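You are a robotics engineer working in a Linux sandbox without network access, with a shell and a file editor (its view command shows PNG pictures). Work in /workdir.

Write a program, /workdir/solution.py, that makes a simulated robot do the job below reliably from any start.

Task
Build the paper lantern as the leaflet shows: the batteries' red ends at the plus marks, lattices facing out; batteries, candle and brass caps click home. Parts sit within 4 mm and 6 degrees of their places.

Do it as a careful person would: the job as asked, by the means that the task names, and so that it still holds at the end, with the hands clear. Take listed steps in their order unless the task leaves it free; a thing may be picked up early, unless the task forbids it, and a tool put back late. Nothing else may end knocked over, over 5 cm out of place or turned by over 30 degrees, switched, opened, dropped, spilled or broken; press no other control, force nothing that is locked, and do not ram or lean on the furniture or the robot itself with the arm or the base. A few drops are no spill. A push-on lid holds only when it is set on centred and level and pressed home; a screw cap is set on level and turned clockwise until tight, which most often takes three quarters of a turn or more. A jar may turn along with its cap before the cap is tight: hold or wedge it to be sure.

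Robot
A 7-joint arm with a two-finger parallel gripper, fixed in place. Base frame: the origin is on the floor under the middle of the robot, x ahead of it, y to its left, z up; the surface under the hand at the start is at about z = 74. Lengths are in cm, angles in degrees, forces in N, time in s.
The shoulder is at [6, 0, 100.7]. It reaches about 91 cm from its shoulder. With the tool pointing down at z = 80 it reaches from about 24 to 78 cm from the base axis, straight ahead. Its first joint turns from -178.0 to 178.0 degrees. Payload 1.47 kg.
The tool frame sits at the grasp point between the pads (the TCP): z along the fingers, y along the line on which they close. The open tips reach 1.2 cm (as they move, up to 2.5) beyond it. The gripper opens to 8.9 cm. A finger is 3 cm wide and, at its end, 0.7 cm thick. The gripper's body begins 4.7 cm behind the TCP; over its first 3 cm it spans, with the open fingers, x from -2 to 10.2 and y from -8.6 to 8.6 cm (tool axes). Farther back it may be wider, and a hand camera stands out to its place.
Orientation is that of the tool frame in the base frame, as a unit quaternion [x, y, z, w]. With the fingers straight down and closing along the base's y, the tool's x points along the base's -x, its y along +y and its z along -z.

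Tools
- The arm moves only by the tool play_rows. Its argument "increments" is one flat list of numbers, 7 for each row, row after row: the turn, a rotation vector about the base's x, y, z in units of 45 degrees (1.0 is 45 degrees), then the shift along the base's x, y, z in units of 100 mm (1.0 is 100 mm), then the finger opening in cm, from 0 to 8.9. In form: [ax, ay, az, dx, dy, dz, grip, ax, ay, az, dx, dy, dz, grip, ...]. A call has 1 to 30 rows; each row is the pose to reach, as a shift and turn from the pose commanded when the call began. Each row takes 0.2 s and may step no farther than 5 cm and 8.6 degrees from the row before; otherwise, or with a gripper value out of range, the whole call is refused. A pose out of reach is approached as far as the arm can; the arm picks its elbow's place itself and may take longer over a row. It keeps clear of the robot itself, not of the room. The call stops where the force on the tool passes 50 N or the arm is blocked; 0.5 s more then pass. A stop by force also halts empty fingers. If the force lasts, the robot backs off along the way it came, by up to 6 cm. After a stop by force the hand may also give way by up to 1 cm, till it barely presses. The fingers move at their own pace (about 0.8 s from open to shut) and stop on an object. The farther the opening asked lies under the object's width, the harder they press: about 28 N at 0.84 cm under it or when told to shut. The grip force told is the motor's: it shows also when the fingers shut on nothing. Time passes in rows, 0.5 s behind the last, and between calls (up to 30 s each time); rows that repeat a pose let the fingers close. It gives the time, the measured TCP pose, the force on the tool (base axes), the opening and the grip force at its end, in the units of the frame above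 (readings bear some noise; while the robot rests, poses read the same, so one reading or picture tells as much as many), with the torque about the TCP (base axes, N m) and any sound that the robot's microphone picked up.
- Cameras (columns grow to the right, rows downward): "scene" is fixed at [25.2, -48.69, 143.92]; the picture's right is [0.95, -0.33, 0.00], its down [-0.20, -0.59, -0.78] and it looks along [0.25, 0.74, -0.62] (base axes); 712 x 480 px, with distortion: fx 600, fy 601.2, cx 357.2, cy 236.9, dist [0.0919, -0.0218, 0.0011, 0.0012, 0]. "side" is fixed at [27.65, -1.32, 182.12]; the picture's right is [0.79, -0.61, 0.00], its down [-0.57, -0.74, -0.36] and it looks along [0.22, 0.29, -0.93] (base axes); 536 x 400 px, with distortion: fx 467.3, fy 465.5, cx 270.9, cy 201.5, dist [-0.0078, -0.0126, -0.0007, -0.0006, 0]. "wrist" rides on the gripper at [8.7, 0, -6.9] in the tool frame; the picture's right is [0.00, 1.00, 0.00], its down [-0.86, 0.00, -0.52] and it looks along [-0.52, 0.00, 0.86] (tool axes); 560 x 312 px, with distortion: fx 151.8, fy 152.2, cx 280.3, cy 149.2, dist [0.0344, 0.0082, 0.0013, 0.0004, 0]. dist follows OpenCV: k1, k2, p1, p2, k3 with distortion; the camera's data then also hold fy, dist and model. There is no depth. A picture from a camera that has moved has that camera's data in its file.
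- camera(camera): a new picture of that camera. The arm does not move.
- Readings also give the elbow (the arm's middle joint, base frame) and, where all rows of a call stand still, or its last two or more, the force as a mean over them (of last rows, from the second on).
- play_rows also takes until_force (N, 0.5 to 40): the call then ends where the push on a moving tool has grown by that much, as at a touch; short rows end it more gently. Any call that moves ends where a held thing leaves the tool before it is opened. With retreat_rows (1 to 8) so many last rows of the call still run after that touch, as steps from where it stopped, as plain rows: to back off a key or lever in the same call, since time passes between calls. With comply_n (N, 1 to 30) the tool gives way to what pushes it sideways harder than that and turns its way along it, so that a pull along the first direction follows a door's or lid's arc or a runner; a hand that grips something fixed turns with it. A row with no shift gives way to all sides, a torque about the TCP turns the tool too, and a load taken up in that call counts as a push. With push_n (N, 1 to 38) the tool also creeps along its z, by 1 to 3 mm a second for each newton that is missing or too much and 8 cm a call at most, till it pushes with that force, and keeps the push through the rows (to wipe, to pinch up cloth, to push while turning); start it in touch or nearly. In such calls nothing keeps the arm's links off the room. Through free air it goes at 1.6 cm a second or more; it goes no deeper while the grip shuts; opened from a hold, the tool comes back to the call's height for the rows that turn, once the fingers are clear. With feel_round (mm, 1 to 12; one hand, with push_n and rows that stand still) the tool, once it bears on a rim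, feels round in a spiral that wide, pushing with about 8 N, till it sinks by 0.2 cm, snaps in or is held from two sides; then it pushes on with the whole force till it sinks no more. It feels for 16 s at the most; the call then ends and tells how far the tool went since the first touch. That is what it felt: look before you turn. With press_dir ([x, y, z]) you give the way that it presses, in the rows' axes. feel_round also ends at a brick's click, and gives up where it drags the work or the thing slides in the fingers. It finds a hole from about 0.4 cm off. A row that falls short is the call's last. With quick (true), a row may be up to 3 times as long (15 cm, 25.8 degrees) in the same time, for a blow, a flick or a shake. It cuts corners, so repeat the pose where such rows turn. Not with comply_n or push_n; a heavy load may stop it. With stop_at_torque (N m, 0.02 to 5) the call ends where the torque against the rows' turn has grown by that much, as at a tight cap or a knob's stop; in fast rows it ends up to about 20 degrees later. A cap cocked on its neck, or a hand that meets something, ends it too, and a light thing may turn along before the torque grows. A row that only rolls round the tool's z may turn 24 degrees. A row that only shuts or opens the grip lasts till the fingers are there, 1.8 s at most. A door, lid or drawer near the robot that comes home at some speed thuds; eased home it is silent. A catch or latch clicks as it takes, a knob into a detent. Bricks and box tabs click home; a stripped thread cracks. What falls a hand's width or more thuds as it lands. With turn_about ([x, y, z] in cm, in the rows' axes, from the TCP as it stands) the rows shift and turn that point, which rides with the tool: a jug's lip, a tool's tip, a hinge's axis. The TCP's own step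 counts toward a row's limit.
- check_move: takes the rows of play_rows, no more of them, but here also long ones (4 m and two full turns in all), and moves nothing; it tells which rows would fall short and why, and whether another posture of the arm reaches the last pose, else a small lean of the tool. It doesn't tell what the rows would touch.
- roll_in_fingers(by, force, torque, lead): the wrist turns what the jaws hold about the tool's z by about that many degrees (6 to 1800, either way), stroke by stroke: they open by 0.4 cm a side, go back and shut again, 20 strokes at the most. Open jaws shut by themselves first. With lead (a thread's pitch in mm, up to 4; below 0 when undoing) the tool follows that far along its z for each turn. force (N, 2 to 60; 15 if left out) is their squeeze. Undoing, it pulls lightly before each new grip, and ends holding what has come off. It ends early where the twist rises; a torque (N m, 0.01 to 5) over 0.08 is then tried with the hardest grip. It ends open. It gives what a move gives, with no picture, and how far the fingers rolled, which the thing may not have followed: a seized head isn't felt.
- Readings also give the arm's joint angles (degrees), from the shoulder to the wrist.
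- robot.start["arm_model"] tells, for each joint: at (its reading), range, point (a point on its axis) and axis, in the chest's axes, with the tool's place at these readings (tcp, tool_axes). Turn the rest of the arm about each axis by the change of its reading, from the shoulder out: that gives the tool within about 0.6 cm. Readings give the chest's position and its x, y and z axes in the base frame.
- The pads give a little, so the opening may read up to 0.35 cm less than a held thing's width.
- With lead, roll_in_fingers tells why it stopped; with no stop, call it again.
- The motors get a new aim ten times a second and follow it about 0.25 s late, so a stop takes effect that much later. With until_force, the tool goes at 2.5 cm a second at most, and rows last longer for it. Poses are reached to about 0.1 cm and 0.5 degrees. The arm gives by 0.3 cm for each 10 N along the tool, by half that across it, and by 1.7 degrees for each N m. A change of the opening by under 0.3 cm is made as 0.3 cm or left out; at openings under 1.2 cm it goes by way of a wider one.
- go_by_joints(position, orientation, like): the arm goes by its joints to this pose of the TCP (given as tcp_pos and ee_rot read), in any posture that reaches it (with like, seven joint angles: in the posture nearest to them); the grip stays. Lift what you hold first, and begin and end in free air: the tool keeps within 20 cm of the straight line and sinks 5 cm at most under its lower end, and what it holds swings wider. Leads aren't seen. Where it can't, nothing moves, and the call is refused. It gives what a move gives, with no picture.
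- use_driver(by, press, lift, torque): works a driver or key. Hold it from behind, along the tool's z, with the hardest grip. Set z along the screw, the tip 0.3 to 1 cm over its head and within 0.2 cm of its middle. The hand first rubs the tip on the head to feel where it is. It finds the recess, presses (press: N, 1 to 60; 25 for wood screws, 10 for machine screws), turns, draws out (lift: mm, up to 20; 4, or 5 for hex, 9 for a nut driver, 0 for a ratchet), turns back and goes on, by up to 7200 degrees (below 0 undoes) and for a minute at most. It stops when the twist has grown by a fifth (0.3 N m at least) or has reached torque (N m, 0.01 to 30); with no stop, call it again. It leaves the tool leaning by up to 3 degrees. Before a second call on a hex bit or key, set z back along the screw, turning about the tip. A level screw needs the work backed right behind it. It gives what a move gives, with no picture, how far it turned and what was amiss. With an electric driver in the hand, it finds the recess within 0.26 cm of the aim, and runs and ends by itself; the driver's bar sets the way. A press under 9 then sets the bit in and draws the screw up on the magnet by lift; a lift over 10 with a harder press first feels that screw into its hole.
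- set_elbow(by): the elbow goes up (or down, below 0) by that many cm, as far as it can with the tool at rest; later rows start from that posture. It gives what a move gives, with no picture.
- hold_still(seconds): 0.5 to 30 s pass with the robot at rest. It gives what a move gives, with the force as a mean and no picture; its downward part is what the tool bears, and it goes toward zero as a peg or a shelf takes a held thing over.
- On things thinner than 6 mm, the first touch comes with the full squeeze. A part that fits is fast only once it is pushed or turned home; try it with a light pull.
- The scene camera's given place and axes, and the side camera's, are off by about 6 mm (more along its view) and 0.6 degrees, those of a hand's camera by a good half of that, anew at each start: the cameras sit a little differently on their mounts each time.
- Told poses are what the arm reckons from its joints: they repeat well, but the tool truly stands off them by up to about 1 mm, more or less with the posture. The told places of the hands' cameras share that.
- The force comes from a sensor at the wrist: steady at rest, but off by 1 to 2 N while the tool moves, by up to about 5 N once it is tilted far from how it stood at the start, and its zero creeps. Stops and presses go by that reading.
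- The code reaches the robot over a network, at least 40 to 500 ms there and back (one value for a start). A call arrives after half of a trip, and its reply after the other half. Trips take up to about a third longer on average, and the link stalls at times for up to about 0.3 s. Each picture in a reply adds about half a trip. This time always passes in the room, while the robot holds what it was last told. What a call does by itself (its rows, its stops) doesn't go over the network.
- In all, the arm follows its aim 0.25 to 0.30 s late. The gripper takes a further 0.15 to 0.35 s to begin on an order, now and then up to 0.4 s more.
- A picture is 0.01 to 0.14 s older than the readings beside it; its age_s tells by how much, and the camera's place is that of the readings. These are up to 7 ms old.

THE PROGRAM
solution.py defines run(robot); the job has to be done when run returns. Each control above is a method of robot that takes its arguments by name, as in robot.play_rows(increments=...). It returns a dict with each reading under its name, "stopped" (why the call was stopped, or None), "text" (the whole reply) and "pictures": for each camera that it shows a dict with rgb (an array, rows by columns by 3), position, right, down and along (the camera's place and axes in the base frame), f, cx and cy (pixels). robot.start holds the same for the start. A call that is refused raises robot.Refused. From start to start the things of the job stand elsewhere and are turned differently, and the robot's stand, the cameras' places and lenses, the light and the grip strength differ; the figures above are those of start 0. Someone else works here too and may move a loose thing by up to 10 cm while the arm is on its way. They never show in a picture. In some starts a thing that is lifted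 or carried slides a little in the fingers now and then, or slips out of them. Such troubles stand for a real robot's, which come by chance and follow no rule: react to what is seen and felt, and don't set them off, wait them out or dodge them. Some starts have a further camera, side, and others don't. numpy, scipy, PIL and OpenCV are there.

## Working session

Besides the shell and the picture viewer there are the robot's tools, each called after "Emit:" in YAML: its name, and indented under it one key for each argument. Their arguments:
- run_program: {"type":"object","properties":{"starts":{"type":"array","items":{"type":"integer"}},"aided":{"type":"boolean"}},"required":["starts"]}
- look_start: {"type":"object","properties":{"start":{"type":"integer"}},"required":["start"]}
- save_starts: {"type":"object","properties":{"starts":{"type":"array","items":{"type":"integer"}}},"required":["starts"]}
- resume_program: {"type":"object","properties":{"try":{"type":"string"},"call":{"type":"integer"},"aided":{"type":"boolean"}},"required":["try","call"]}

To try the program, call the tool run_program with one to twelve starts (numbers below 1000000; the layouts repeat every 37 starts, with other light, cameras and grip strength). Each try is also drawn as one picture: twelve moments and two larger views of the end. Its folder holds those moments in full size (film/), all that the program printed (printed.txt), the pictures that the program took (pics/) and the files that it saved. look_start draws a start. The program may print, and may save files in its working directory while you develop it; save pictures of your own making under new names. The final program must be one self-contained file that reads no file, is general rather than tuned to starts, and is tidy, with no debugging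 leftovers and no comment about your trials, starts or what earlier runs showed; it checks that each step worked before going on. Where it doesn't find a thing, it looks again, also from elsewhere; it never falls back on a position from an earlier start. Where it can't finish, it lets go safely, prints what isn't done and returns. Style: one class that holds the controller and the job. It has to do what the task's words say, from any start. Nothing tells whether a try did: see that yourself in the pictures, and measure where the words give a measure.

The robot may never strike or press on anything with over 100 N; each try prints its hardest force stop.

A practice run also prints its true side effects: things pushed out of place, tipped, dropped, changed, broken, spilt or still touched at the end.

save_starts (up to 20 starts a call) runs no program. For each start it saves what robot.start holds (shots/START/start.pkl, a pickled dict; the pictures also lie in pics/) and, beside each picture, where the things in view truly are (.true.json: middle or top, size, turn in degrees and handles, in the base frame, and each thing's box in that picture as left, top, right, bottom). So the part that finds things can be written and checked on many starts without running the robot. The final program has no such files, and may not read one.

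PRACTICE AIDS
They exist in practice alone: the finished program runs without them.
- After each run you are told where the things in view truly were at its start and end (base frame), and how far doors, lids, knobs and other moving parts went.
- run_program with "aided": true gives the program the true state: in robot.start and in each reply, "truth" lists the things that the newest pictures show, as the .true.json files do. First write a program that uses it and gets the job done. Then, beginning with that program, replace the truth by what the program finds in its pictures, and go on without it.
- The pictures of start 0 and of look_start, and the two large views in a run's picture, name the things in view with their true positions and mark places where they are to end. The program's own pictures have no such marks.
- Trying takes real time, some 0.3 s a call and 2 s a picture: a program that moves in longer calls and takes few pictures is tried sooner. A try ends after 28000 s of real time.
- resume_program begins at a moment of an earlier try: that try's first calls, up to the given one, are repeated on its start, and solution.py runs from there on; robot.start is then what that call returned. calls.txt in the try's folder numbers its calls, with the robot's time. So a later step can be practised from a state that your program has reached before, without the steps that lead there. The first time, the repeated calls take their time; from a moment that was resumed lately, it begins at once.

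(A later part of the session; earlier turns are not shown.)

```bash
cd /workdir && cat src/e_plan.py
```

```text
# ---------------------------------------------------------------- reach and room

SHOULDER = np.array([6, 0, 100.7])
UPPER_ARM, FOREARM, WRIST_OFFSET, HAND_LENGTH = 29.8, 35.1, 7.6, 24.7


def dot(a, b):
    return (a * b).sum(-1)


def tilt_of(T):
    """How far the fingers are from pointing straight down."""
    return np.degrees(np.arccos(np.clip(-T[..., 2, 2], -1, 1)))


def strain(T):
    """How awkward tool poses are for the arm with its elbow up; infinite where it can't take them."""
    along = T[..., :3, 2]
    out = T[..., :3, 3] - HAND_LENGTH * along - SHOULDER
    wrist = out - WRIST_OFFSET * unit(out - dot(out, along)[..., None] * along)
    span, level = np.linalg.norm(wrist, axis=-1), np.hypot(wrist[..., 0], wrist[..., 1])
    bend = np.arccos(np.clip((FOREARM ** 2 + span ** 2 - UPPER_ARM ** 2) / (2 * FOREARM * span), -1, 1))
    dip = (np.arctan2(-wrist[..., 2], level) + bend + np.radians(12.75))[..., None]
    radial = unit(wrist * (1, 1, 0))
    forearm = np.cos(dip) * radial - np.sin(dip) * Z
    tangent = np.cross(Z, radial)
    hinge = np.where(np.abs(dot(along, tangent))[..., None] < 0.2, tangent, unit(np.cross(forearm, along)))
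    twist = np.degrees(np.arccos(np.clip(dot(hinge, tangent), -1, 1)))
    flex = np.degrees(np.arccos(np.clip(dot(forearm, along), -1, 1)))
    roll = np.degrees(np.arccos(np.clip(-dot(hinge, T[..., :3, 1]), -1, 1)))
    cost = roll / 250 + ramp(roll, 120, 160) + ramp(span, 60, 64) + 0.5 * ramp(flex, 30, 12) + ramp(twist, 60, 110)
    possible = (span < 64) & (level > 14) & (flex < 160) & (twist < 110) & (roll < 160)
    return np.where(possible, cost, np.inf)


def to_polar(T):
    """Azimuth, radius and height about the arm's axis, the fingers' swing (two numbers) and their twist."""
    offset = T[:3, 3] - SHOULDER
    local = turn(Z, -bearing(offset)) @ T
    swing = unit(np.cross(-Z, local[:3, 2])) * tilt_of(T)
    upright = nudge(np.r_[0, 0, 0, -swing]) @ local
    return np.r_[bearing(offset), np.hypot(*offset[:2]), T[2, 3], swing[:2], bearing(upright[:3, 0])]


def from_polar(p):
    return shift(*SHOULDER[:2]) @ turn(Z, p[0]) @ nudge(np.r_[p[1], 0, p[2], p[3], p[4], 0]) @ hand_pose((0, 0, 0), p[5])


def polar_leg(a, b, step=4.0, turn_step=7.5):
    """The poses after a, up to b, on the way round the arm's axis."""
    d = b - a
    length = np.linalg.norm([np.radians(d[0]) * max(a[1], b[1]), d[1], d[2]])
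    angle = np.hypot(abs(d[0] + d[5]) + abs(d[0]) * tilt_of(from_polar(b)) / 60, np.hypot(d[3], d[4]))
    count = int(max(length / step, angle / turn_step)) + 1
    return [from_polar(a + d * k / count) for k in range(1, count + 1)]


def straight_leg(A, B, step, turn_step=7.5):
    length, angle = apart(A, B)
    count = int(max(length / step, angle / turn_step)) + 1
    return [blend(A, B, k / count) for k in range(1, count + 1)]


def raised(p, height):
    """A polar pose taken up to a height and drawn in as far as the arm's reach asks."""
    q = np.r_[p[:2], max(p[2], height), p[3:]]
    for inward in np.arange(0, 30, 1.5):
        trial = q - (0, inward, 0, 0, 0, 0)
        if np.isfinite(strain(from_polar(trial * (1, 1, 1, 1, 1, 0)))):
            return trial
    return q


def room_of(things):
    """The things as obstacles: points on all their edges, and their larger solids."""
    points, bodies = [np.zeros((1, 3))], []
    for item in things:
        back = inverse(item.pose)
        for body in getattr(item.model, "room", item.model.solids):
            points.append(apply(item.pose, body.skin))
            if body.radius > 1.4:
                bodies.append(SimpleNamespace(planes=body.planes @ back, radius=body.radius,
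                                              middle=apply(item.pose, body.middle)))
    return SimpleNamespace(points=np.vstack(points), bodies=bodies)


def hand_load(opening, model=None, grip=None):
    """What moves with the tool, as solids, their place on the tool and the extra berth that they need."""
    solids = hand_solids(opening)
    load = [(solids[:4], np.eye(4), 0.0), (solids[4:] + HAND_CAMERA, np.eye(4), 0.4)]
    return load + ([(model.solids, grip, 0.0)] if model is not None else [])


def gap(T, load, room, enough=2.0):
    """About how far the load at a tool pose stays from the table and the obstacles."""
    least = enough
    for solids, place, berth in load:
        frame = T @ place
        skin = apply(frame, np.vstack([body.skin for body in solids]))
        low, high = skin.min(0) - least - berth, skin.max(0) + least + berth
        least = min(least, skin[:, 2].min() - TABLE - berth)
        points = apply(inverse(frame), room.points[((room.points > low) & (room.points < high)).all(1)])
        for body in solids if len(points) else ():
            near = points[dot(points - body.middle, points - body.middle) < (body.radius + least + berth) ** 2]
            if len(near):
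                least = min(least, -depth_in(body, near).max() - berth)
        for body in room.bodies:
            if (body.middle > low - body.radius).all() and (body.middle < high + body.radius).all():
                least = min(least, -depth_in(body, skin).max() - berth)
        if least < 0:
            break
    return least


def route(start, goal, load, room):
    """Rows between two polar poses, over whatever stands between them; None if there is no way."""
    ends = [min(1.0, gap(from_polar(p), load, room) - 0.1) for p in (start, goal)]
    for height in np.r_[0, np.arange(min(start[2], goal[2]) + 3, 122, 3)]:
        vias = [start, raised(start, height), raised(goal, height), goal]
        legs = [(a, b, need) for a, b, need in zip(vias, vias[1:], (ends[0], 1.2, ends[1])) if np.abs(a - b).max() > 1e-3]
        if all(gap(T, load, room) >= need for a, b, need in legs for T in polar_leg(a, b, 2.0)):
            return [T for a, b, _ in legs for T in polar_leg(a, b) + [from_polar(b)]] or [from_polar(goal)]
    return None


def vantage(point, distance, current, load, things, twist=None, earlier=()):
    """A tool pose from which the camera has a good look at a point, from another side than the earlier views."""
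    azimuth, room = bearing(point - SHOULDER), room_of(things)
    screens = [(item.model.solids, item.pose) for item in things
               if np.linalg.norm(middle_of(item) - point) > 2 and item.model.radius > 4]
    choices = []
    for turned_by, pitch, extra in itertools.product(range(-135, 136, 15), (-15, 0, 15, 30), (0, 4, 9, 15)):
        T = hand_pose(point, azimuth + turned_by, pitch) @ shift(*(-CAMERA_PLACE - (distance + extra) * SIGHT))
        detour = apart(current, T)[1] / 200 if twist is None else abs(turned_by - twist) / 30
        alike = sum(ramp(angle_between(apply(T, CAMERA_PLACE) - point, view.told[:3, 3] - point), 30, 10)
                    for view in earlier)
        choices.append((extra / 6 + abs(pitch) / 40 + detour + alike, T))
    poses = np.array([T for _, T in choices])
    costs, best = np.array([cost for cost, _ in choices]) + strain(poses), (np.inf, None)
    for k in np.argsort(costs):
        if costs[k] < best[0] and gap(poses[k], load, room) > 1.5:
            hidden = hidden_from(apply(poses[k], CAMERA_PLACE), point + spots([-1, 1], [-1, 1], [0.5]), screens).mean()
            best = min(best, (costs[k] + 3 * hidden, poses[k]), key=lambda choice: choice[0])
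    return best[1]


# ---------------------------------------------------------------- grasps

LEAST_GAP = 0.1
RELEASE = 0.7
HOVER = 3.0
PAD_PLACES = np.array([(aside, short) for aside in (0, -0.6, 0.6, -1.1, 1.1, -1.9, 1.9, -3, 3)
                       for short in (0, 0.15, 0.35, 0.6)])


def hand_axes(item, manner):
    """The turns of the tool, in a thing's frame, in which it may be taken in this manner."""
    up = item.pose[2, :3]
    standing = manner.axes is None and abs(up[2]) > 0.85
    if manner.axes is None:
        first = 0 if standing else bearing(np.cross(up, Z))
        axes = [turn(Z, first + angle)[:3, 0] for angle in range(0, 360, 15)]
    else:
        axes = [side * axis for axis in manner.axes for side in (1, -1)]
    for axis in axes:
        lengthwise = abs(axis[2]) > 0.9
        start = unit(up * (1, 1, 0)) if lengthwise else unit(Z - axis[2] * axis)
        for pitch in np.arange(0, 360, 7.5 if abs(up @ axis) < 0.72 else 360):
            along = -turn(axis, pitch)[:3, :3] @ start
            if up @ along < (-0.8 if standing else -0.42) and abs(up @ axis) < 0.72:
                yield np.c_[np.cross(axis, along), axis, along]


def pick_options(item, held=None):
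    """The grasps that the arm can reach: tool poses in the thing's frame, their manners and their costs."""
    if held:
        return inverse(held.grip)[None], [held.manner], np.zeros(1)
    floor = max(TABLE, apply(item.pose, item.model.corners)[:, 2].min() - 0.4)
    grasps, manners, costs = [], [], []
    for manner in WAYS[item.model.name]:
        tip = tip_reach(manner.width)
        fingers = np.vstack([body.corners for body in hand_solids(manner.width)[:2]])
        on_pad = np.c_[PAD_PLACES[:, 0], np.zeros(len(PAD_PLACES)), tip - manner.depth + PAD_PLACES[:, 1]]
        for R in hand_axes(item, manner):
            contacts = ((manner.contacts - manner.anchor) @ R)[None] + on_pad[:, None]
            held = ((np.abs(contacts[..., 0]) < 1.36) & (contacts[..., 2] < tip - 0.17) & (contacts[..., 2] > tip - 3)).sum(1)
            places = manner.anchor - on_pad @ R.T
            lowest = apply(item.pose, places)[:, 2] + (fingers @ (item.pose[2, :3] @ R)).min()
            for k in np.flatnonzero((held >= manner.least) & (lowest > floor + LEAST_GAP)):
                grasps.append(pose(R, places[k]))
                manners.append(manner)
                costs.append(manner.cost + 0.45 * abs(PAD_PLACES[k, 0]) + 1.5 * PAD_PLACES[k, 1] + manner.least / held[k])
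    grasps = np.array(grasps).reshape(-1, 4, 4)
    tools = item.pose @ grasps
    costs = costs + tilt_of(tools) / 30 + np.maximum(strain(tools), strain(moved(tools, lift_of(item) * Z)))
    keep = np.flatnonzero(np.isfinite(costs))
    return grasps[keep], [manners[k] for k in keep], costs[keep]


def lift_of(item):
    return LIFT.get(item.model.name, 2.2)


def standoff(item, tool):
    """The pose from which the open fingers go straight to a grasp."""
    top = apply(inverse(tool) @ item.pose, item.model.corners)[:, 2].min()
    return tool @ shift(z=-np.clip(3.7 - top, 3, 7))


def straightened(grip, manner):
    """How a part lies in the tool's frame once the pads have closed on it."""
    closing = grip[1, :3]
    axes = [unit(closing * (1, 1, 0))] if manner.axes is None else [s * axis for axis in manner.axes for s in (1, -1)]
    axis = grip[:3, :3] @ max(axes, key=lambda other: other @ closing)
    anchor = apply(grip, manner.anchor)
    return shift(anchor[0], 0, anchor[2]) @ turn(np.cross(axis, Y), angle_between(axis, Y)) @ shift(*-anchor) @ grip


def least_gap(poses, room):
    least = 0.6
    for T, opening in poses:
        if least >= LEAST_GAP:
            least = min(least, gap(T, hand_load(opening), room, least))
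    return least


def pick_gap(item, tool, width, room):
    """The room that the hand has for a pick, and how far it should open."""
    closed = least_gap([(tool, width), (moved(tool, lift_of(item) * Z), width)], room)
    if closed < LEAST_GAP:
        return closed, width
    before = standoff(item, tool)
    for opening in (width + 1.8, width + 1.2, width + 0.7):
        least = min(closed, least_gap([(blend(tool, before, share), opening) for share in (0, 0.4, 1)], room))
        if least >= min(closed, 0.3) - 0.03:
            break
    return least, opening


def place_gap(tool, width, rise, room):
    return least_gap([(tool, width)] + [(moved(tool, share * rise * Z), width + RELEASE) for share in (0, 0.5, 1)], room)


def cheapest(item, grasps, manners, totals, placing, room, held):
    """Goes through a table of costs (grasp by goal) and yields the plans that have room, the best first.

    placing(g, k) gives the rest of a plan, or None.
    """
    picks, waiting = {}, []
    order = np.argsort(totals, axis=None)[:np.isfinite(totals).sum()]
    for g, k in zip(*np.unravel_index(order[:20000], totals.shape)):
        while waiting and waiting[0].cost <= totals[g, k] + 0.15:
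            yield waiting.pop(0)
        if g not in picks:
            picks[g] = (1, None) if held else pick_gap(item, item.pose @ grasps[g], manners[g].width, room)
        plan = placing(g, k) if picks[g][0] >= LEAST_GAP else None
        if plan is not None:
            plan.grasp, plan.manner, plan.opening = grasps[g], manners[g], picks[g][1]
            plan.cost = totals[g, k] + 3 * sum(max(0.0, 0.25 - left) for left in (picks[g][0], plan.gap))
            waiting = sorted(waiting + [plan], key=lambda other: other.cost)
    yield from waiting


def seat_plans(item, seats, plinth, room, held=None):
    """Plans that take a thing straight to one of the seats."""
    grasps, manners, costs = pick_options(item, held)
    exact = [k for k in np.argsort(costs) if not manners[k].cost][:2000]
    grasps, manners, costs = grasps[exact], [manners[k] for k in exact], costs[exact]
    goals = [(seat, seat.pose @ turn(Z, k * 360 / item.model.twins)) for seat in seats for k in range(item.model.twins)]
    places = np.array([plinth.pose @ T for _, T in goals])[None] @ grasps[:, None]
    rise, gaps = seats[0].entry + HOVER, {}
    totals, upright = np.full(places.shape[:2], np.inf), tilt_of(places) < 55
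    totals[upright] = tilt_of(places[upright]) / 15 + np.maximum(strain(places[upright]), strain(moved(places[upright], rise * Z)))

    def placing(g, k):
        key = tuple(np.round(places[g, k, :3].ravel(), 2))
        if key not in gaps:
            gaps[key] = place_gap(places[g, k], manners[g].width, rise, room) if len(gaps) < 1500 else 0
        if gaps[key] >= LEAST_GAP:
            return SimpleNamespace(place=places[g, k], rise=rise, gap=gaps[key], seat=goals[k][0], goal=goals[k][1])

    return cheapest(item, grasps, manners, totals + costs[:, None], placing, room, held)


def free_spots(item, things, table):
    """Level places on the table or a mat with room round them for the thing, the handiest first."""
    others = [other for other in things if other is not item]
    points = np.vstack([apply(other.pose, body.skin) for other in others
                        for body in getattr(other.model, "room", other.model.solids)])
    tree, tall = cKDTree(points[:, :2]), cKDTree(points[points[:, 2] > 80, :2])
    grid = spots(np.arange(0, 75, 2), np.arange(-60, 75, 2), [0])
    grid[:, 2] = ground_height(grid, [other for other in others if is_mat(other)])
    radius = np.linalg.norm(grid[:, :2] - SHOULDER[:2], axis=1)
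    clear = np.minimum(tree.query(grid[:, :2])[0], [cv2.pointPolygonTest(table, tuple(p), True) - 1 for p in grid[:, :2]])
    clear = clear - item.model.radius
    for other in others:
        for body in getattr(other.model, "room", other.model.solids[:0 if is_mat(other) else None]):
            clear[depth_in(body, apply(inverse(other.pose), grid + 0.5 * Z)) > 0] = -1
    cost = (np.abs(radius - 48) / 10 - np.minimum(clear, 4) / 2 - np.minimum(tall.query(grid[:, :2])[0], 16) / 8
            + np.linalg.norm(grid - middle_of(item), axis=1) / 80)
    chosen = []
    for k in np.argsort(cost):
        if clear[k] > 0.8 and 30 < radius[k] < 66 and all(np.linalg.norm(grid[k] - spot) > 5 for spot in chosen):
            chosen.append(grid[k])
    return np.array(chosen[:10]).reshape(-1, 3)


def spot_plans(item, on_side, places, room, held=None):
    """Plans that set a thing down at one of the places: on its end or flat, or else lying with its top to the robot."""
    grasps, manners, costs = pick_options(item, held)
    model = item.model
    if on_side:
        ups = unit(-grasps[:, :3, 2] * (1, 1, 0))
        costs = costs + (grasps[:, 2, 0] > 0) * (model is not BATTERY)
    else:
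        ups = np.tile(Z * (np.sign(item.pose[2, 2]) if model is RAIL else 1), (len(grasps), 1))
    tilts = np.degrees(np.arccos(np.clip(-dot(ups, grasps[:, :3, 2]), -1, 1)))
    leans = np.minimum(np.array([0, 0.5, 1]) * RIGHTS_ITSELF.get(model.name, 0), tilts[:, None])
    totals = np.where(tilts[:, None] - leans < 68, costs[:, None] + (tilts[:, None] - leans) / 25 + leans / 30, np.inf)
    stands = np.array([flat(*place, heading) for place in places for heading in range(0, 360, 30)]).reshape(-1, 4, 4)
    dislike, outward = np.arange(len(stands)) // 12 * 0.15, unit((stands[:, :3, 3] - SHOULDER) * (1, 1, 0))

    def placing(g, k):
        u = grasps[g, :3, :3].T @ ups[g]
        hinge = unit(np.cross(u, -Z) + 1e-6 * Y)
        tool = hand_pose((0, 0, 0), 0) @ turn(hinge, tilts[g] - leans[g, k])
        part = tool @ inverse(grasps[g])
        tool = moved(tool, -np.r_[apply(part, model.middle)[:2], apply(part, model.corners)[:, 2].min()])
        if gap(moved(tool, TABLE * Z), hand_load(manners[g].width + RELEASE), room_of([])) < LEAST_GAP:
            return None
        lie = tool @ turn(hinge, leans[g, k]) @ inverse(grasps[g])
        lies = stands @ moved(lie, -np.r_[apply(lie, model.middle)[:2], apply(lie, model.corners)[:, 2].min()])
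        cost = np.maximum(strain(stands @ tool), strain(moved(stands @ tool, HOVER * Z))) + dislike
        cost += dot(lies[:, :3, 2], outward) * (model is not BATTERY)
        for s in np.argsort(cost)[:min(20, np.isfinite(cost).sum())]:
            left = place_gap(stands[s] @ tool, manners[g].width, HOVER, room)
            if left >= LEAST_GAP:
                dislike[s] += 1
                dislike[s // 12 * 12:][:12] += 0.2
                return SimpleNamespace(place=stands[s] @ tool, rise=HOVER, gap=left, seat=None, goal=lies[s])

    return cheapest(item, grasps, manners, totals, placing, room, held)


def best_plan(item, seats, plinth, things, table, held=None):
    """The best plan for a part: straight to a seat, or else to a place where it can be taken better."""
    model, room = item.model, room_of([other for other in things if other is not item])
    direct = next(seat_plans(item, seats, plinth, room, held), None)
    if item.carrier is not None or direct is not None and direct.cost < 6:
        return direct
    places = free_spots(item, things, table)
    choices = [(direct.cost, direct)] if direct else []
    for on_side in SIDES.get(model.name, ()):
        for plan in itertools.islice(spot_plans(item, on_side, places, room, held), 5):
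            after = next(seat_plans(thing(model, plan.goal), seats, plinth, room), None)
            choices.append((1 + 0.3 * plan.cost + (after.cost if after else 20 + on_side), plan))
            if after and after.cost < 4:
                break
    return min(choices, key=lambda choice: choice[0])[1] if choices else None
```

```bash
cd /workdir && sed -n 1,270p src/m_builder.py
```

```text
# ---------------------------------------------------------------- the builder

WORKSPACE = (40, 10), 75
GIVE = 0.015
ACROSS = (0, 0.09, -0.09, 0, 0.18, -0.18, 0.05, -0.05, 0.27, -0.27)
SEARCH_PATTERN = [(0, 0)] + [(r * np.cos(a), r * np.sin(a)) for r, count in ((0.15, 6), (0.3, 10))
                             for a in np.arange(count) * 2 * np.pi / count]


class LanternBuilder:
    """Moves the arm, keeps track of the things on the table and builds the lantern."""

    def __init__(self, robot):
        self.robot = robot
        self.latched, self.pictures = False, 0
        self.read(robot.start)
        self.aim, self.asked = self.tool, min(self.opening, WIDEST)
        self.camera = self.fix = np.eye(4)
        self.things, self.steps = [], leaflet_steps()
        self.table = self.plinth = self.held = None

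    # ------------------------------------------------------------ moving

    def read(self, reply):
        self.reply = reply
        self.tool = pose(Rotation.from_quat(reply["ee_rot"]).as_matrix(), reply["tcp_pos"])
        self.force, self.opening = np.array(reply["ft_force"], float), reply["grip_width"]
        for sound in re.findall("snap|click|pop", reply["text"]):
            self.latched = sound != "pop"

    def play(self, rows, opening=None, **options):
        """Runs through tool poses and tells whether the arm got to the last of them."""
        self.asked = self.asked if opening is None else float(np.clip(opening, 0, WIDEST))
        while rows:
            count = 1
            while count < min(len(rows), 30) and apart(self.aim, rows[count])[1] < 120:
                count += 1
            sent, rows = rows[:count], rows[count:]
            increments = [np.r_[rotation_between(self.aim, T) / 45, (T - self.aim)[:3, 3] / 10, self.asked] for T in sent]
            self.read(self.robot.play_rows(increments=np.ravel(increments).tolist(), **options))
            if "on the row's line" in self.reply["text"]:
                way = [blend(A, B, share) for A, B in zip([self.aim] + sent, sent) for share in np.linspace(0, 1, 11)]
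                self.aim = min(way, key=lambda T: np.linalg.norm((T - self.tool)[:3, 3]))
                return False
            if self.reply["stopped"] or "out of reach" in self.reply["text"]:
                self.aim = self.tool
                return False
            self.aim = sent[-1]
        return True

    def line(self, goal, step=2.0, opening=None, **options):
        return self.play(straight_leg(self.aim, goal, step), opening, **options)

    def rise(self, height, step=2.0):
        return self.line(moved(self.aim, height * Z), step)

    def set_fingers(self, opening):
        self.play([self.aim] * 2, opening)

    def others(self, *items):
        """All things but these and the one in the hand."""
        left_out = [item.number for item in items] + ([self.held.item.number] if self.held else [])
        return [other for other in self.things if other.number not in left_out]

    def load(self, opening=None):
        if self.held:
            return hand_load(self.opening, self.held.item.model, self.held.grip)
        return hand_load(max(self.opening, opening or 0))

    def travel(self, goal, opening=None):
        """Goes to a pose, over whatever stands in the way."""
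        if goal is None:
            raise RuntimeError("there is no place for the hand")
        start = to_polar(self.aim)
        if abs(start[5]) > 120 and start[5] * self.reply["joint angles"][6] > 0:
            start[5] -= 360 * np.sign(start[5])
        rows = route(start, to_polar(goal), self.load(opening), room_of(self.others()))
        if rows is None:
            raise RuntimeError("there is no way for the hand")
        arrived = self.play(rows, opening)
        self.check_hold()
        if not arrived and not (self.reply["stopped"] is None and self.line(goal)):
            raise RuntimeError("the arm did not get where it was sent")

    # ------------------------------------------------------------ looking

    def snap(self):
        picture = self.robot.camera(camera="wrist")["pictures"]["wrist"]
        view = make_view(picture, self.tool, self.opening)
        self.pictures += 1
        self.camera = blend(self.camera, inverse(self.tool) @ view.told, 1 / self.pictures)
        view.tool, view.fix = view.told @ inverse(self.camera), self.fix
        if self.held:
            self.held.item.pose = view.tool @ self.held.grip
        self.seen(view, picture)  #DEV
        return view

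    def look_at(self, point, distance, twist=None, earlier=()):
        self.travel(vantage(np.array(point), distance, self.aim, self.load(), self.others(), twist, earlier))
        return self.snap()

    def screens(self, *items):
        """The things that may hide these from the camera."""
        return [other for other in self.things if not other.lost and all(other is not item for item in items)]

    def move(self, item, T):
        """Notes a new pose for a thing and for all that it carries."""
        change = T @ inverse(item.pose)
        for other in self.things:
            if other is item or other.carrier is item:
                other.pose = change @ other.pose

    def set_lost(self, item, lost):
        for other in self.things:
            if other is item or other.carrier is item:
                other.lost, other.views = lost, []

    def collect(self, model, views, centre, half):
        """Searches the views for the things of a model that are lost or not yet known."""
        known = [item for item in self.things if item.model is model]
        lost = [item for item in known if item.lost]
        wanted = next(count for kind, count in STOCK if kind is model) - len(known) + len(lost)
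        for result in search(model, views, self.screens(), self.table, centre, half, wanted) if wanted else ():
            if lost:
                item = lost.pop(np.argmin([apart(other.pose, result.pose)[0] for other in lost]))
                self.move(item, result.pose)
                self.set_lost(item, False)
            else:
                item = thing(model, result.pose)
                self.things += [item] + [thing(part, item.pose @ T, item) for part, T in RACKED.get(model.name, ())]
            item.views = result.views
            self.note("found", result)  #DEV

    def sweep(self, radius, height, azimuths):
        views = []
        for azimuth in sorted(azimuths, reverse=bool(bearing(self.aim[:3, 3] - SHOULDER) > 15)):
            self.travel(from_polar((azimuth, radius, height, 0, -20, 0)))
            views.append(self.snap())
        return views

    def survey(self):
        """Finds the table, the large things on it and as many of the small ones as show."""
        self.rise(max(0, 110 - self.aim[2, 3]))
        views = []
        for radius, height, azimuths in ((44, 114, (75, 35, -5, -45)), (52, 110, (95, 55, 15, -25, -65))):
            views += self.sweep(radius, height, azimuths)
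            self.table = table_outline(views, *WORKSPACE)
            for model, _ in STOCK[:4] if self.table is not None else ():
                self.collect(model, views, *WORKSPACE)
            if sum(is_large(item.model) for item in self.things) == 4:
                break
        else:
            raise RuntimeError("the plinth, the mats and the leaflet were not all found")
        self.plinth = next(item for item in self.things if item.model is PLINTH)
        self.calibrate()
        for view in views:
            view.fix = self.fix
        mats = [item for item in self.things if is_mat(item)]
        for mat in mats:
            close = []
            for x in (8, -8):
                close.append(self.look_at(apply(mat.pose, (x, -9, 0)), 27, earlier=close))
            mat.views = mat.views + close
            views += close
        for item in self.things:
            if is_large(item.model) and item is not self.plinth:
                self.refit(item, item.views, (0.5, 0.5, 0.03, 0.1, 0.1, 2))
        for model, _ in STOCK[4:9]:
            self.collect(model, views, *WORKSPACE)

    def calibrate(self):
        """Finds how the camera sits on the hand from views of the plinth from all sides."""
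        for _ in range(3):
            centre, others = self.plinth.pose[:3, 3], self.screens(self.plinth)
            views = [self.look_at(centre, distance, twist) for twist, distance in ((-110, 19), (-20, 30), (15, 17), (110, 19))]
            result = fit(PLINTH, self.plinth.pose, views, (1, 1, 0.05, 0.1, 0.1, 3), others,
                         (12, 8, 6, 4, 3, 2, 1.5, 1.5, 1.5), camera_spread=(0.4, 0.4, 0.6, 0.5, 0.5, 0.5))
            scores = [fit(PLINTH, result.pose, [view], [0.01] * 6, others, (1.5,)).score for view in views]
            self.note("calibrated", judged(result, views, others), np.round(scores, 2), vec(views[0].fix))  #DEV
            if min(scores) > 0.35:
                self.fix, self.plinth.pose, self.plinth.views = views[0].fix, result.pose, views[-1:]
                return
            self.find_again(self.plinth)
        raise RuntimeError("the plinth could not be measured")

    def refit(self, item, views, spread, reaches=(5, 4, 3, 2, 1.5, 1.5)):
        """Measures a thing anew, level axes through its middle being the pivot; tells whether it is there."""
        others = self.screens(item)
        pivot = shift(*middle_of(item))
        result = judged(fit(item.model, item.pose, views, spread, others, reaches, pivot), views, others)
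        newest = result if len(views) == 1 else fit(item.model, result.pose, views[-1:], [0.01] * 6, others, (1.5,))
        self.note("refit", result, round(newest.score, 2), vec(inverse(pivot) @ result.pose @ inverse(item.pose) @ pivot))  #DEV
        if newest.score < 0.25 or result.colour < 0.25:
            return False
        self.move(item, result.pose)
        item.views = views[-3:]
        return True

    def find_again(self, item):
        """Looks for a thing that is not where it was: first round about that place, then everywhere."""
        self.set_lost(item, True)
        if item.carrier is not None and item.carrier is not self.plinth and not self.held:
            self.find_again(item.carrier)
            if self.refit(item, [self.look_at(middle_of(item), 22)], (0.3, 0.3, 0.05, 2, 2, 3)):
                return
            item.carrier, item.lost = None, True
        centre, views = np.r_[middle_of(item)[:2], MAT_TOP], []
        for distance in (32, 26, 26):
            views.append(self.look_at(centre, distance, earlier=views))
            if len(views) > 1:
                self.collect(item.model, views, centre, 14 + item.model.radius)
                if not item.lost:
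                    return
        self.search_table(item.model)
        if item.lost:
            raise RuntimeError(f"a {item.model.name} was not found again")

    def search_table(self, model):
        """Looks over the whole table for the missing things of a model."""
        for radius, height, azimuths in ((44, 112, (85, 50, 15, -20, -55)), (58, 104, (95, 70, 45, 20, -5, -30, -55))):
            before = len([item for item in self.screens() if item.model is model])
            self.collect(model, self.sweep(radius, height, azimuths), *WORKSPACE)
            if len([item for item in self.screens() if item.model is model]) > before:
                return

    def inspect(self, item):
        """Takes a close look at a thing and at what lies round it."""
        for _ in range(3):
            view = self.look_at(middle_of(item), 19 + item.model.radius / 2, earlier=item.views[-1:])
            if item.carrier is None:
                views, others = item.views[-1:] + [view], self.screens(item)
                result = identify(item.model, plan_under(item, others), views, others)
                if result.worth > 1.1 * judged(fit(item.model, item.pose, views, LOOSE, others, (3, 2, 1.5), shift(*middle_of(item))), views, others).worth:
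                    item.pose = result.pose
            if self.refit(item, item.views[-1:] + [view], LOOSE if item.carrier is None else IN_RACK):
                return
            self.find_again(item)
        raise RuntimeError(f"a {item.model.name} could not be made out")

    # ------------------------------------------------------------ holding

    def check_hold(self):
        if self.held and (self.opening < self.held.width - 0.25 or "left the tool" in self.reply["text"]):
            item, self.held = self.held.item, None
            item.lost, item.views = True, []
            raise RuntimeError(f"a {item.model.name} slipped out of the fingers")

    def measure_hold(self, view):
        """Measures how the part lies between the pads; it may have slid or swung there."""
        held, model = self.held, self.held.item.model
        anchor = apply(held.grip, held.manner.anchor)
        T, pivot = view.tool @ held.grip, view.tool @ shift(*anchor)
        result = fit(model, T, [view], (0.15, 0.01, 0.1, 0.2, 2, 0.3), (), (4, 3, 2, 1.5, 1.5), pivot)
        slid = [fit(model, start @ inverse(pivot) @ T, [view], (0.3, 0.01, 0.3, 0.2, 5, 0.3), (), (6, 4, 3, 2, 1.5), start)
                for drop in (0, 0.5, 1.1) for swing in (-16, -7, 0, 7, 16)
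                for start in [moved(pivot, -drop * Z) @ turn(Y, swing)]]
        best = max(slid, key=lambda other: other.score)
        self.note("hold", judged(result, [view], ()), vec(inverse(pivot) @ result.pose @ inverse(T) @ pivot)[::2], f"| alt {best.score:.2f}", vec(inverse(pivot) @ best.pose @ inverse(T) @ pivot)[::2], self.opening)  #DEV
        if best.score > result.score + 0.07:
            result = best
            self.note("SLID", judged(result, [view], ()), vec(inverse(pivot) @ result.pose @ inverse(T) @ pivot)[::2])  #DEV
        held.grip = straightened(inverse(view.tool) @ result.pose, held.manner)
        held.item.pose = view.tool @ held.grip

    def pick(self, item, plan):
        """Takes a thing as planned and lifts it; tells whether the plan still fitted it."""
        planned = item.pose
        self.travel(standoff(item, planned @ plan.grasp), plan.opening)
```

```bash
cd /workdir && sed -n 271,520p src/m_builder.py; cat dev/hook.py build.py
```

```text
        if not self.refit(item, item.views[-1:] + [self.snap()], LOOSE if item.carrier is None else IN_RACK):
            self.find_again(item)
            return False
        item.pose = twin_near(item.model, item.pose, planned)
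        distance, angle = apart(planned @ plan.grasp, item.pose @ plan.grasp)
        if distance > 0.6 or angle > 7:
            return False
        tool = item.pose @ plan.grasp
        before = standoff(item, tool)
        self.line(before)
        self.play(straight_leg(before, tool @ shift(z=-0.6), 0.4) + straight_leg(tool @ shift(z=-0.6), tool, 0.15), until_force=5)
        if apart(self.tool, tool)[0] > 0.25:
            self.line(before)
            raise RuntimeError(f"the fingers met something at a {item.model.name}")
        self.set_fingers(plan.manner.width - 0.9)
        if not -0.3 < self.opening - plan.manner.width < 0.3:
            self.set_fingers(plan.opening)
            self.line(before)
            raise RuntimeError(f"the fingers did not get hold of a {item.model.name}")
        grip = straightened(inverse(self.tool) @ item.pose, plan.manner)
        self.held = SimpleNamespace(item=item, grip=grip, manner=plan.manner, width=self.opening)
        item.carrier, item.views = None, []
        self.rise(lift_of(item) + 1.5, 0.8)
        self.check_hold()
        self.measure_hold(self.snap())
        return True

    def let_go(self, rise):
        """Opens the fingers a little and draws them up."""
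        held, self.held = self.held, None
        held.item.pose = self.tool @ held.grip
        self.set_fingers(held.manner.width + RELEASE)
        self.rise(rise, 1.2)

    def lower(self, goal, force=4.0, step=0.1):
        """Goes slowly to a pose or to a touch before it; gives the height that is left."""
        self.line(goal, step, until_force=force)
        self.check_hold()
        return self.tool[2, 3] - goal[2, 3]

    def set_down(self, plan):
        """Puts the held thing on a free place."""
        item = self.held.item
        place = plan.place @ inverse(plan.grasp) @ inverse(self.held.grip)
        place[:3, :3] = plan.place[:3, :3]
        self.travel(moved(place, plan.rise * Z))
        self.rise(0.7 - plan.rise, 1.0)
        self.lower(moved(place, -0.5 * Z), 3, 0.08)
        self.let_go(HOVER + 2)
        item.pose = plan.goal

    # ------------------------------------------------------------ mounting

    def measure_plinth(self, view):
        return self.refit(self.plinth, [view], (0.3, 0.3, 0.08, 0.1, 0.1, 1.5))

    def enter(self, seat_tool, entry):
        """Feels round a seat until the held part dips into it; gives the tool's pose at the seat."""
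        depth = min(0.5, entry - 0.05)
        for offset in SEARCH_PATTERN:
            T = moved(seat_tool, (*offset, 0))
            self.line(moved(T, (entry + 0.35) * Z), 0.8)
            left = self.lower(moved(T, (entry - depth) * Z))
            self.note("probe", None, np.round(offset, 2), round(left, 2), vec(self.tool @ inverse(self.aim))[3:], (self.tool - self.aim)[:3, 3], self.force)  #DEV
            if left < depth - (0.25 if entry > 1 else 0.05):
                return T
            self.line(moved(T, (entry + 0.35) * Z))
        raise RuntimeError(f"a {self.held.item.model.name} did not go into its seat")

    def press_home(self, item):
        """Presses a part down with the finger tips until it clicks."""
        model = item.model
        top, opening = PRESSING[model.name]
        point = item.pose[:3, 3] + top * Z
        azimuth, room = bearing(point - SHOULDER), room_of(self.others(item))
        poses = [hand_pose(point + tip_reach(opening) * Z, bearing(self.plinth.pose[:3, 0]) + k * 90) for k in range(4)]
        T = min((T for T in poses if gap(T, hand_load(opening), room) > 0.1), key=lambda T: strain(T) + apart(T, self.aim)[1] / 100)
        self.travel(moved(T, 3 * Z), opening)
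        for _ in range(3):
            self.line(moved(T, 1.0 * Z))
            self.line(moved(T, -0.2 * Z), 0.15, until_force=5)
            touch = self.aim
            while not self.latched and self.force[2] < 39 and self.aim[2, 3] > T[2, 3] - 2.6:
                deeper = np.clip((42 - self.force[2]) / 30, 0.12, 0.3)
                self.line(moved(self.aim, np.r_[GIVE * self.force[:2], -deeper]), 0.2)
            self.note("pressed", None, self.latched, round(self.tool[2, 3] - T[2, 3], 2), self.force, self.opening)  #DEV
            self.play(straight_leg(self.aim, touch, 0.4) + straight_leg(touch, moved(T, 3 * Z), 1.5))
            if self.latched:
                return
        raise RuntimeError(f"a {model.name} did not click home")

    def enter_grooves(self, panel):
        """Dips one lower corner of the held panel into its groove, then the other; gives the tool's pose at the seat."""
        side = np.sign(self.held.grip[0, 0])
        corner, to_tool = shift(side * 5.45), inverse(self.held.grip)

        def at(height, along, lean, first, second):
            slant = turn(Z, np.degrees(side * (first - second) / 10.9)) @ turn(Y, side * lean)
            return panel @ shift(side * along, first, 12 + height) @ corner @ slant @ inverse(corner) @ to_tool

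        for first in ACROSS:
            self.line(at(0.35, -0.12, 4.5, first, 0), 0.6)
            left = self.lower(at(-0.5, -0.12, 4.5, first, 0), 3, 0.08)
            self.note("corner A", None, first, round(left, 2), apply(inverse(panel) @ self.tool @ self.held.grip, [(side * 5.45, 0, 0), (-side * 5.45, 0, 0)]).ravel(), self.force, self.reply["ft_torque"])  #DEV
            if left < 0.2:
                break
            self.line(at(0.35, -0.12, 4.5, first, 0))
        else:
            raise RuntimeError("a panel did not go into its first groove")
        for second in ACROSS:
            self.line(at(-0.5, 0.2, 4.5, first, second))
            self.play(straight_leg(self.aim, at(-0.55, 0.2, 0, first, second), 1, 0.45), until_force=3)
            corners = apply(inverse(panel) @ self.tool @ self.held.grip, [(side * 5.45, 0, 0), (-side * 5.45, 0, 0)])
            self.note("corner B", None, second, corners.ravel(), self.force, self.reply["ft_torque"], bool(self.reply["stopped"]))  #DEV
            if corners[1, 2] < 11.7:
                self.line(at(-0.7, 0, 0, 0, 0))
                return panel @ to_tool
            self.line(at(-0.5, 0.2, 4.5, first, second))
        raise RuntimeError("a panel did not go into its second groove")

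    def work_in(self, T):
        """Lowers the held part to its seat, with small circles where it hangs on an edge; gives the height left."""
        if self.tool[2, 3] > T[2, 3] + 1.5:
            self.line(moved(T, 0.8 * Z), 0.4, until_force=6)
        for radius in (0.12, 0.18, 0.24, 0.3, None):
            left = self.lower(moved(T, -0.3 * Z), 4) - 0.3
            self.note("lowered", None, round(left, 2), self.force)  #DEV
            if left < 0.22 or radius is None or self.held.item.model.name in PRESSING:
                return left
            centre = moved(T, (left - 0.2) * Z)
            self.play([moved(centre, radius * np.array([np.cos(a), np.sin(a), 0])) @ turn(Z, 3 * radius * np.sin(1.5 * a))
                       for a in np.linspace(0, 4 * np.pi, 13)] + [centre])

    def mount(self, plan):
        """Carries the held part to its seat and puts it in."""
        item, seat = self.held.item, plan.seat
        for _ in range(3):
            self.travel(moved(self.plinth.pose @ plan.goal @ inverse(self.held.grip), plan.rise * Z))
            view = self.snap()
            self.measure_hold(view)
            if not self.measure_plinth(view):
                self.set_lost(self.plinth, True)
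                raise RuntimeError("the plinth was not where it had been")
            distance, angle = apart(self.aim, moved(self.plinth.pose @ plan.goal @ inverse(self.held.grip), plan.rise * Z))
            if distance < 0.5 and angle < 3:
                break
        self.latched = False
        try:
            if item.model in (CREAM_PANEL, RED_PANEL):
                T = self.enter_grooves(self.plinth.pose @ plan.goal)
            else:
                T = self.enter(self.plinth.pose @ plan.goal @ inverse(self.held.grip), seat.entry)
            if self.work_in(T) > max(0.8, seat.entry / 2 - 3):
                raise RuntimeError(f"a {item.model.name} stuck on its way down")
        except RuntimeError:
            self.rise(max(1, (self.plinth.pose @ plan.goal)[2, 3] + plan.rise - (self.aim @ self.held.grip)[2, 3]) if self.held else 4, 1.0)
            raise
        self.let_go(3)
        item.pose, item.carrier, seat.part = self.plinth.pose @ seat.pose, self.plinth, item
        try:
            if item.model.name in PRESSING:
                self.press_home(item)
            self.check_seat(item)
        except RuntimeError:
            item.carrier, item.lost, seat.part = None, True, None
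            raise

    def check_seat(self, item):
        """Looks whether a part sits in its place."""
        self.rise(4)
        views = [self.snap()]
        for _ in range(3):
            self.measure_plinth(views[-1])
            others = self.screens(item)
            result = judged(fit(item.model, item.pose, views, (0.2, 0.2, 0.2, 2, 2, 2), others, (4, 3, 2, 1.5, 1.5),
                                shift(*middle_of(item))), views, others)
            off = np.linalg.norm(apply(result.pose, item.model.middle) - middle_of(item))
            self.note("check", result, round(off, 2), round(angle_between(result.pose[:3, 2], item.pose[:3, 2]), 1))  #DEV
            if result.score > 0.3 and off < 0.25 and angle_between(result.pose[:3, 2], item.pose[:3, 2]) < 4:
                return
            views = views[-1:] + [self.look_at(middle_of(item), 20 + item.model.radius, earlier=views)]
        raise RuntimeError(f"a {item.model.name} does not sit in its place")

    def deliver(self, plan, seats):
        """Takes the held part where the plan says, with a new plan after each mishap."""
        for _ in range(4):
            try:
                return self.mount(plan) if plan.seat else self.set_down(plan)
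            except RuntimeError as trouble:
                self.note("MISHAP", None, trouble)  #DEV
                if not self.held:
                    raise
            if self.plinth.lost:
                self.find_again(self.plinth)
            plan = best_plan(self.held.item, seats, self.plinth, self.things, self.table, self.held)
            if plan is None:
                break
        raise RuntimeError(f"a {self.held.item.model.name} could not be put in")

    def choose(self, seats):
        """The loose part to take next for some seats."""
        model = seats[0].model
        for _ in range(3):
            loose = [item for item in self.things if item.model is model and item.carrier is not self.plinth]
            if model is RAIL:
                loose = sorted(loose, key=lambda item: -item.pose[2, 2] * seats[0].pose[2, 2])[:len(seats)]
            if loose:
                return min(loose, key=lambda item: (item.failures, np.linalg.norm((middle_of(item) - SHOULDER)[:2])))
            self.search_table(model)
        raise RuntimeError(f"no {model.name} was found")

    def fetch(self, seats):
        """One attempt at filling one of the seats, or at making a part ready for that."""
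        item = self.choose(seats)
        item.failures += 1
        if item.lost:
            self.find_again(item)
        self.inspect(item)
        for _ in range(3):
            plan = best_plan(item, seats, self.plinth, self.things, self.table)
            if plan is None:
                raise RuntimeError(f"there is no way to take a {item.model.name}")
            self.note("plan", None, item.model.name, plan.seat and plan.seat.key, f"cost {plan.cost:.1f} open {plan.opening:.1f} gap {plan.gap:.2f} tilt {tilt_of(item.pose @ plan.grasp):.0f}/{tilt_of(plan.place):.0f}", vec(plan.grasp))  #DEV
            if self.pick(item, plan):
                item.failures -= 1
                return self.deliver(plan, seats)

    def build(self):
        if self.plinth is None:  #DEV
            self.survey()  #DEDENT
        for name, seats in self.steps:
            for _ in range(3 * len(seats) + 3):
                free = [seat for seat in seats if seat.part is None]
                if free:
                    self.checkpoint(name)  #DEV
                    try:
                        self.fetch(free)
                    except RuntimeError as trouble:
                        self.note("TROUBLE", None, trouble)  #DEV
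                        if self.held:
                            raise
            if any(seat.part is None for seat in seats):
                raise RuntimeError(f"the {name} are not all in place")


def run(robot):
    try:
        LanternBuilder(robot).build()
    except RuntimeError as trouble:
        print("Not done:", trouble)


# ================================================================ DEV ONLY
import pickle as _pk, time as _tm, os as _os, json as _js, traceback as _tb, io as _io
np.set_printoptions(precision=2, suppress=True, linewidth=220)
def vec(T): return np.r_[T[:3,3],np.degrees(Rotation.from_matrix(T[:3,:3]).as_rotvec())]
_NAMED = {m.name: m for m, _ in STOCK}
_NAMED.update({f'{n}#{k}': w for n, ws in WAYS.items() for k, w in enumerate(ws)})
_IDS = {id(v): k for k, v in _NAMED.items()}
def _pic(path):
    p = _js.load(open(path + '.json')); p['rgb'] = cv2.imread(path + '.png')[..., ::-1].copy(); return p
def _view(meta):
    if '/pics/' in meta['path']:
        import glob; want = meta['tool'][:3, 3] + meta['tool'][:3, :3] @ CAMERA_PLACE
        meta['path'] = min(glob.glob(_os.path.dirname(meta['path']) + '/*wrist.json'), key=lambda f: np.linalg.norm(_js.load(open(f))['position'] - want))[:-5]
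    v = make_view(_pic(meta['path']), meta['tool'], meta['opening']); v.fix = meta['fix']; v.path = meta['path']; return v
def _meta(v): return dict(path=v.path, tool=v.tool, opening=v.opening, fix=v.fix)
class _P(_pk.Pickler):
    def persistent_id(s, o):
        if id(o) in _IDS: return _IDS[id(o)]
        if isinstance(o, SimpleNamespace) and hasattr(o, 'smooth'): return _pk.dumps(_meta(o)).hex()
class _U(_pk.Unpickler):
    cache = {}
    def persistent_load(s, k):
        if k in _NAMED: return _NAMED[k]
        if k not in s.cache: s.cache[k] = _view(_pk.loads(bytes.fromhex(k)))
        return s.cache[k]
class _Robot:
    def __init__(s, r, n=0): s.r = r; s.n = n; s.start = r.start; s.Refused = r.Refused; s.f = open('calls.log', 'w', buffering=1)
    def __getattr__(s, name):
        def call(**kw):
            d = getattr(s.r, name)(**kw); s.n += 1
            inc = kw.get('increments'); o = {k: v for k, v in kw.items() if k != 'increments'}
            extra = [l for l in d['text'].split('\n') if l.split(':')[0] not in ('time', 'tcp_pos', 'ee_rot', 'ft_force', 'ft_torque', 'grip_width', 'finger_force', 'joint angles', 'elbow', 'chest position', 'chest axes', "joints allow a turn about the tool's z of")]
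            print(s.n, d.get('time'), name, f'{len(inc)//7}r g{inc[-1]:.1f}' if inc else '', o or '', d.get('tcp_pos'), 'F', d.get('ft_force'), 'T', d.get('ft_torque'), 'w', d.get('grip_width'), d.get('finger_force'), np.round(d.get('joint angles', [])).astype(int).tolist(), ' | '.join(extra)[:260] if name != 'camera' else '', file=s.f)
            return d
        return call
class _Dev(LanternBuilder):
    def seen(s, v, picture):
        if True:
            _os.makedirs('mine', exist_ok=True); v.path = f'{_os.getcwd()}/mine/{s.robot.n:03d}_wrist'; p = dict(picture)
            cv2.imwrite(v.path + '.png', np.asarray(p.pop('rgb'))[..., 2::-1]); _js.dump({k: np.asarray(x).tolist() for k, x in p.items()}, open(v.path + '.json', 'w'))
    def note(s, tag, r, *rest):
        head = f'{s.robot.n} {s.reply["time"]:.0f}s {tag}'
        if r is not None:
            s.k += 1; head += f' #{s.k} {r.model.name} s{r.score:.2f} c{r.colour:.2f} n{r.seen:.0f} at{apply(r.pose, r.model.middle)}'
            _pk.dump(dict(k=s.k, n=s.robot.n, tag=tag, model=r.model.name, pose=r.pose, views=[_meta(v) for v in r.views], things=[(t.model.name, t.pose, t.lost) for t in s.things]), s.fits); s.fits.flush()
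        print(head, *rest, file=s.log)
        if tag.isupper(): print(head, *rest)
    def checkpoint(s, name):
        with open(f'ck_{s.robot.n}.pkl', 'wb') as f: _P(f).dump({k: v for k, v in s.__dict__.items() if k not in ('robot', 'log', 'fits', 'reply', 'base')})
        s.note('--- ' + name, None, f'cpu {_tm.process_time():.0f}')
        if name == CONFIG.get('stop'): raise SystemExit
def run(robot):
    global NUMBERS
    n = 0
    if CONFIG.get('resume'): n = CONFIG['resume'][1]
    b = _Dev(_Robot(robot, n)); b.k = 0; b.base = n; b.log = open('log.txt', 'w', buffering=1); b.fits = open('fits.pkl', 'wb')
    if n:
        b.__dict__.update(_U(open(f'/workdir/runs/{CONFIG["resume"][0]}/ck_{n}.pkl', 'rb')).load()); NUMBERS = itertools.count(1000 + n * 10)
    try: b.build(); b.note('DONE', None)
    except SystemExit: pass
    except RuntimeError as e: b.note('GAVE UP', None, e)
    except Exception: print(_tb.format_exc()[-900:]); print(_tb.format_exc(), file=b.log)
"usage: build.py final | build.py [stop=NAME] [resume=RUN:CALL]"
import sys,glob
src=''.join(open(f).read() for f in sorted(glob.glob('/workdir/src/*.py')))
if sys.argv[1:]==['final']:
    out=[]
    for l in src.split('\n'):
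        if l.endswith('#DEV'): continue
        if l.endswith('#DEDENT'): l=l[4:-len('  #DEDENT')]
        out.append(l)
    src='\n'.join(out)
else:
    c=dict(a.split('=') for a in sys.argv[1:])
    if 'resume' in c: r,n=c['resume'].split(':'); c['resume']=(r,int(n))
    src+=f'\nCONFIG={c!r}\n'+open('/workdir/dev/hook.py').read()
compile(src,'solution.py','exec'); open('/workdir/solution.py','w').write(src); print(len(src.split('\n')),'lines')
```

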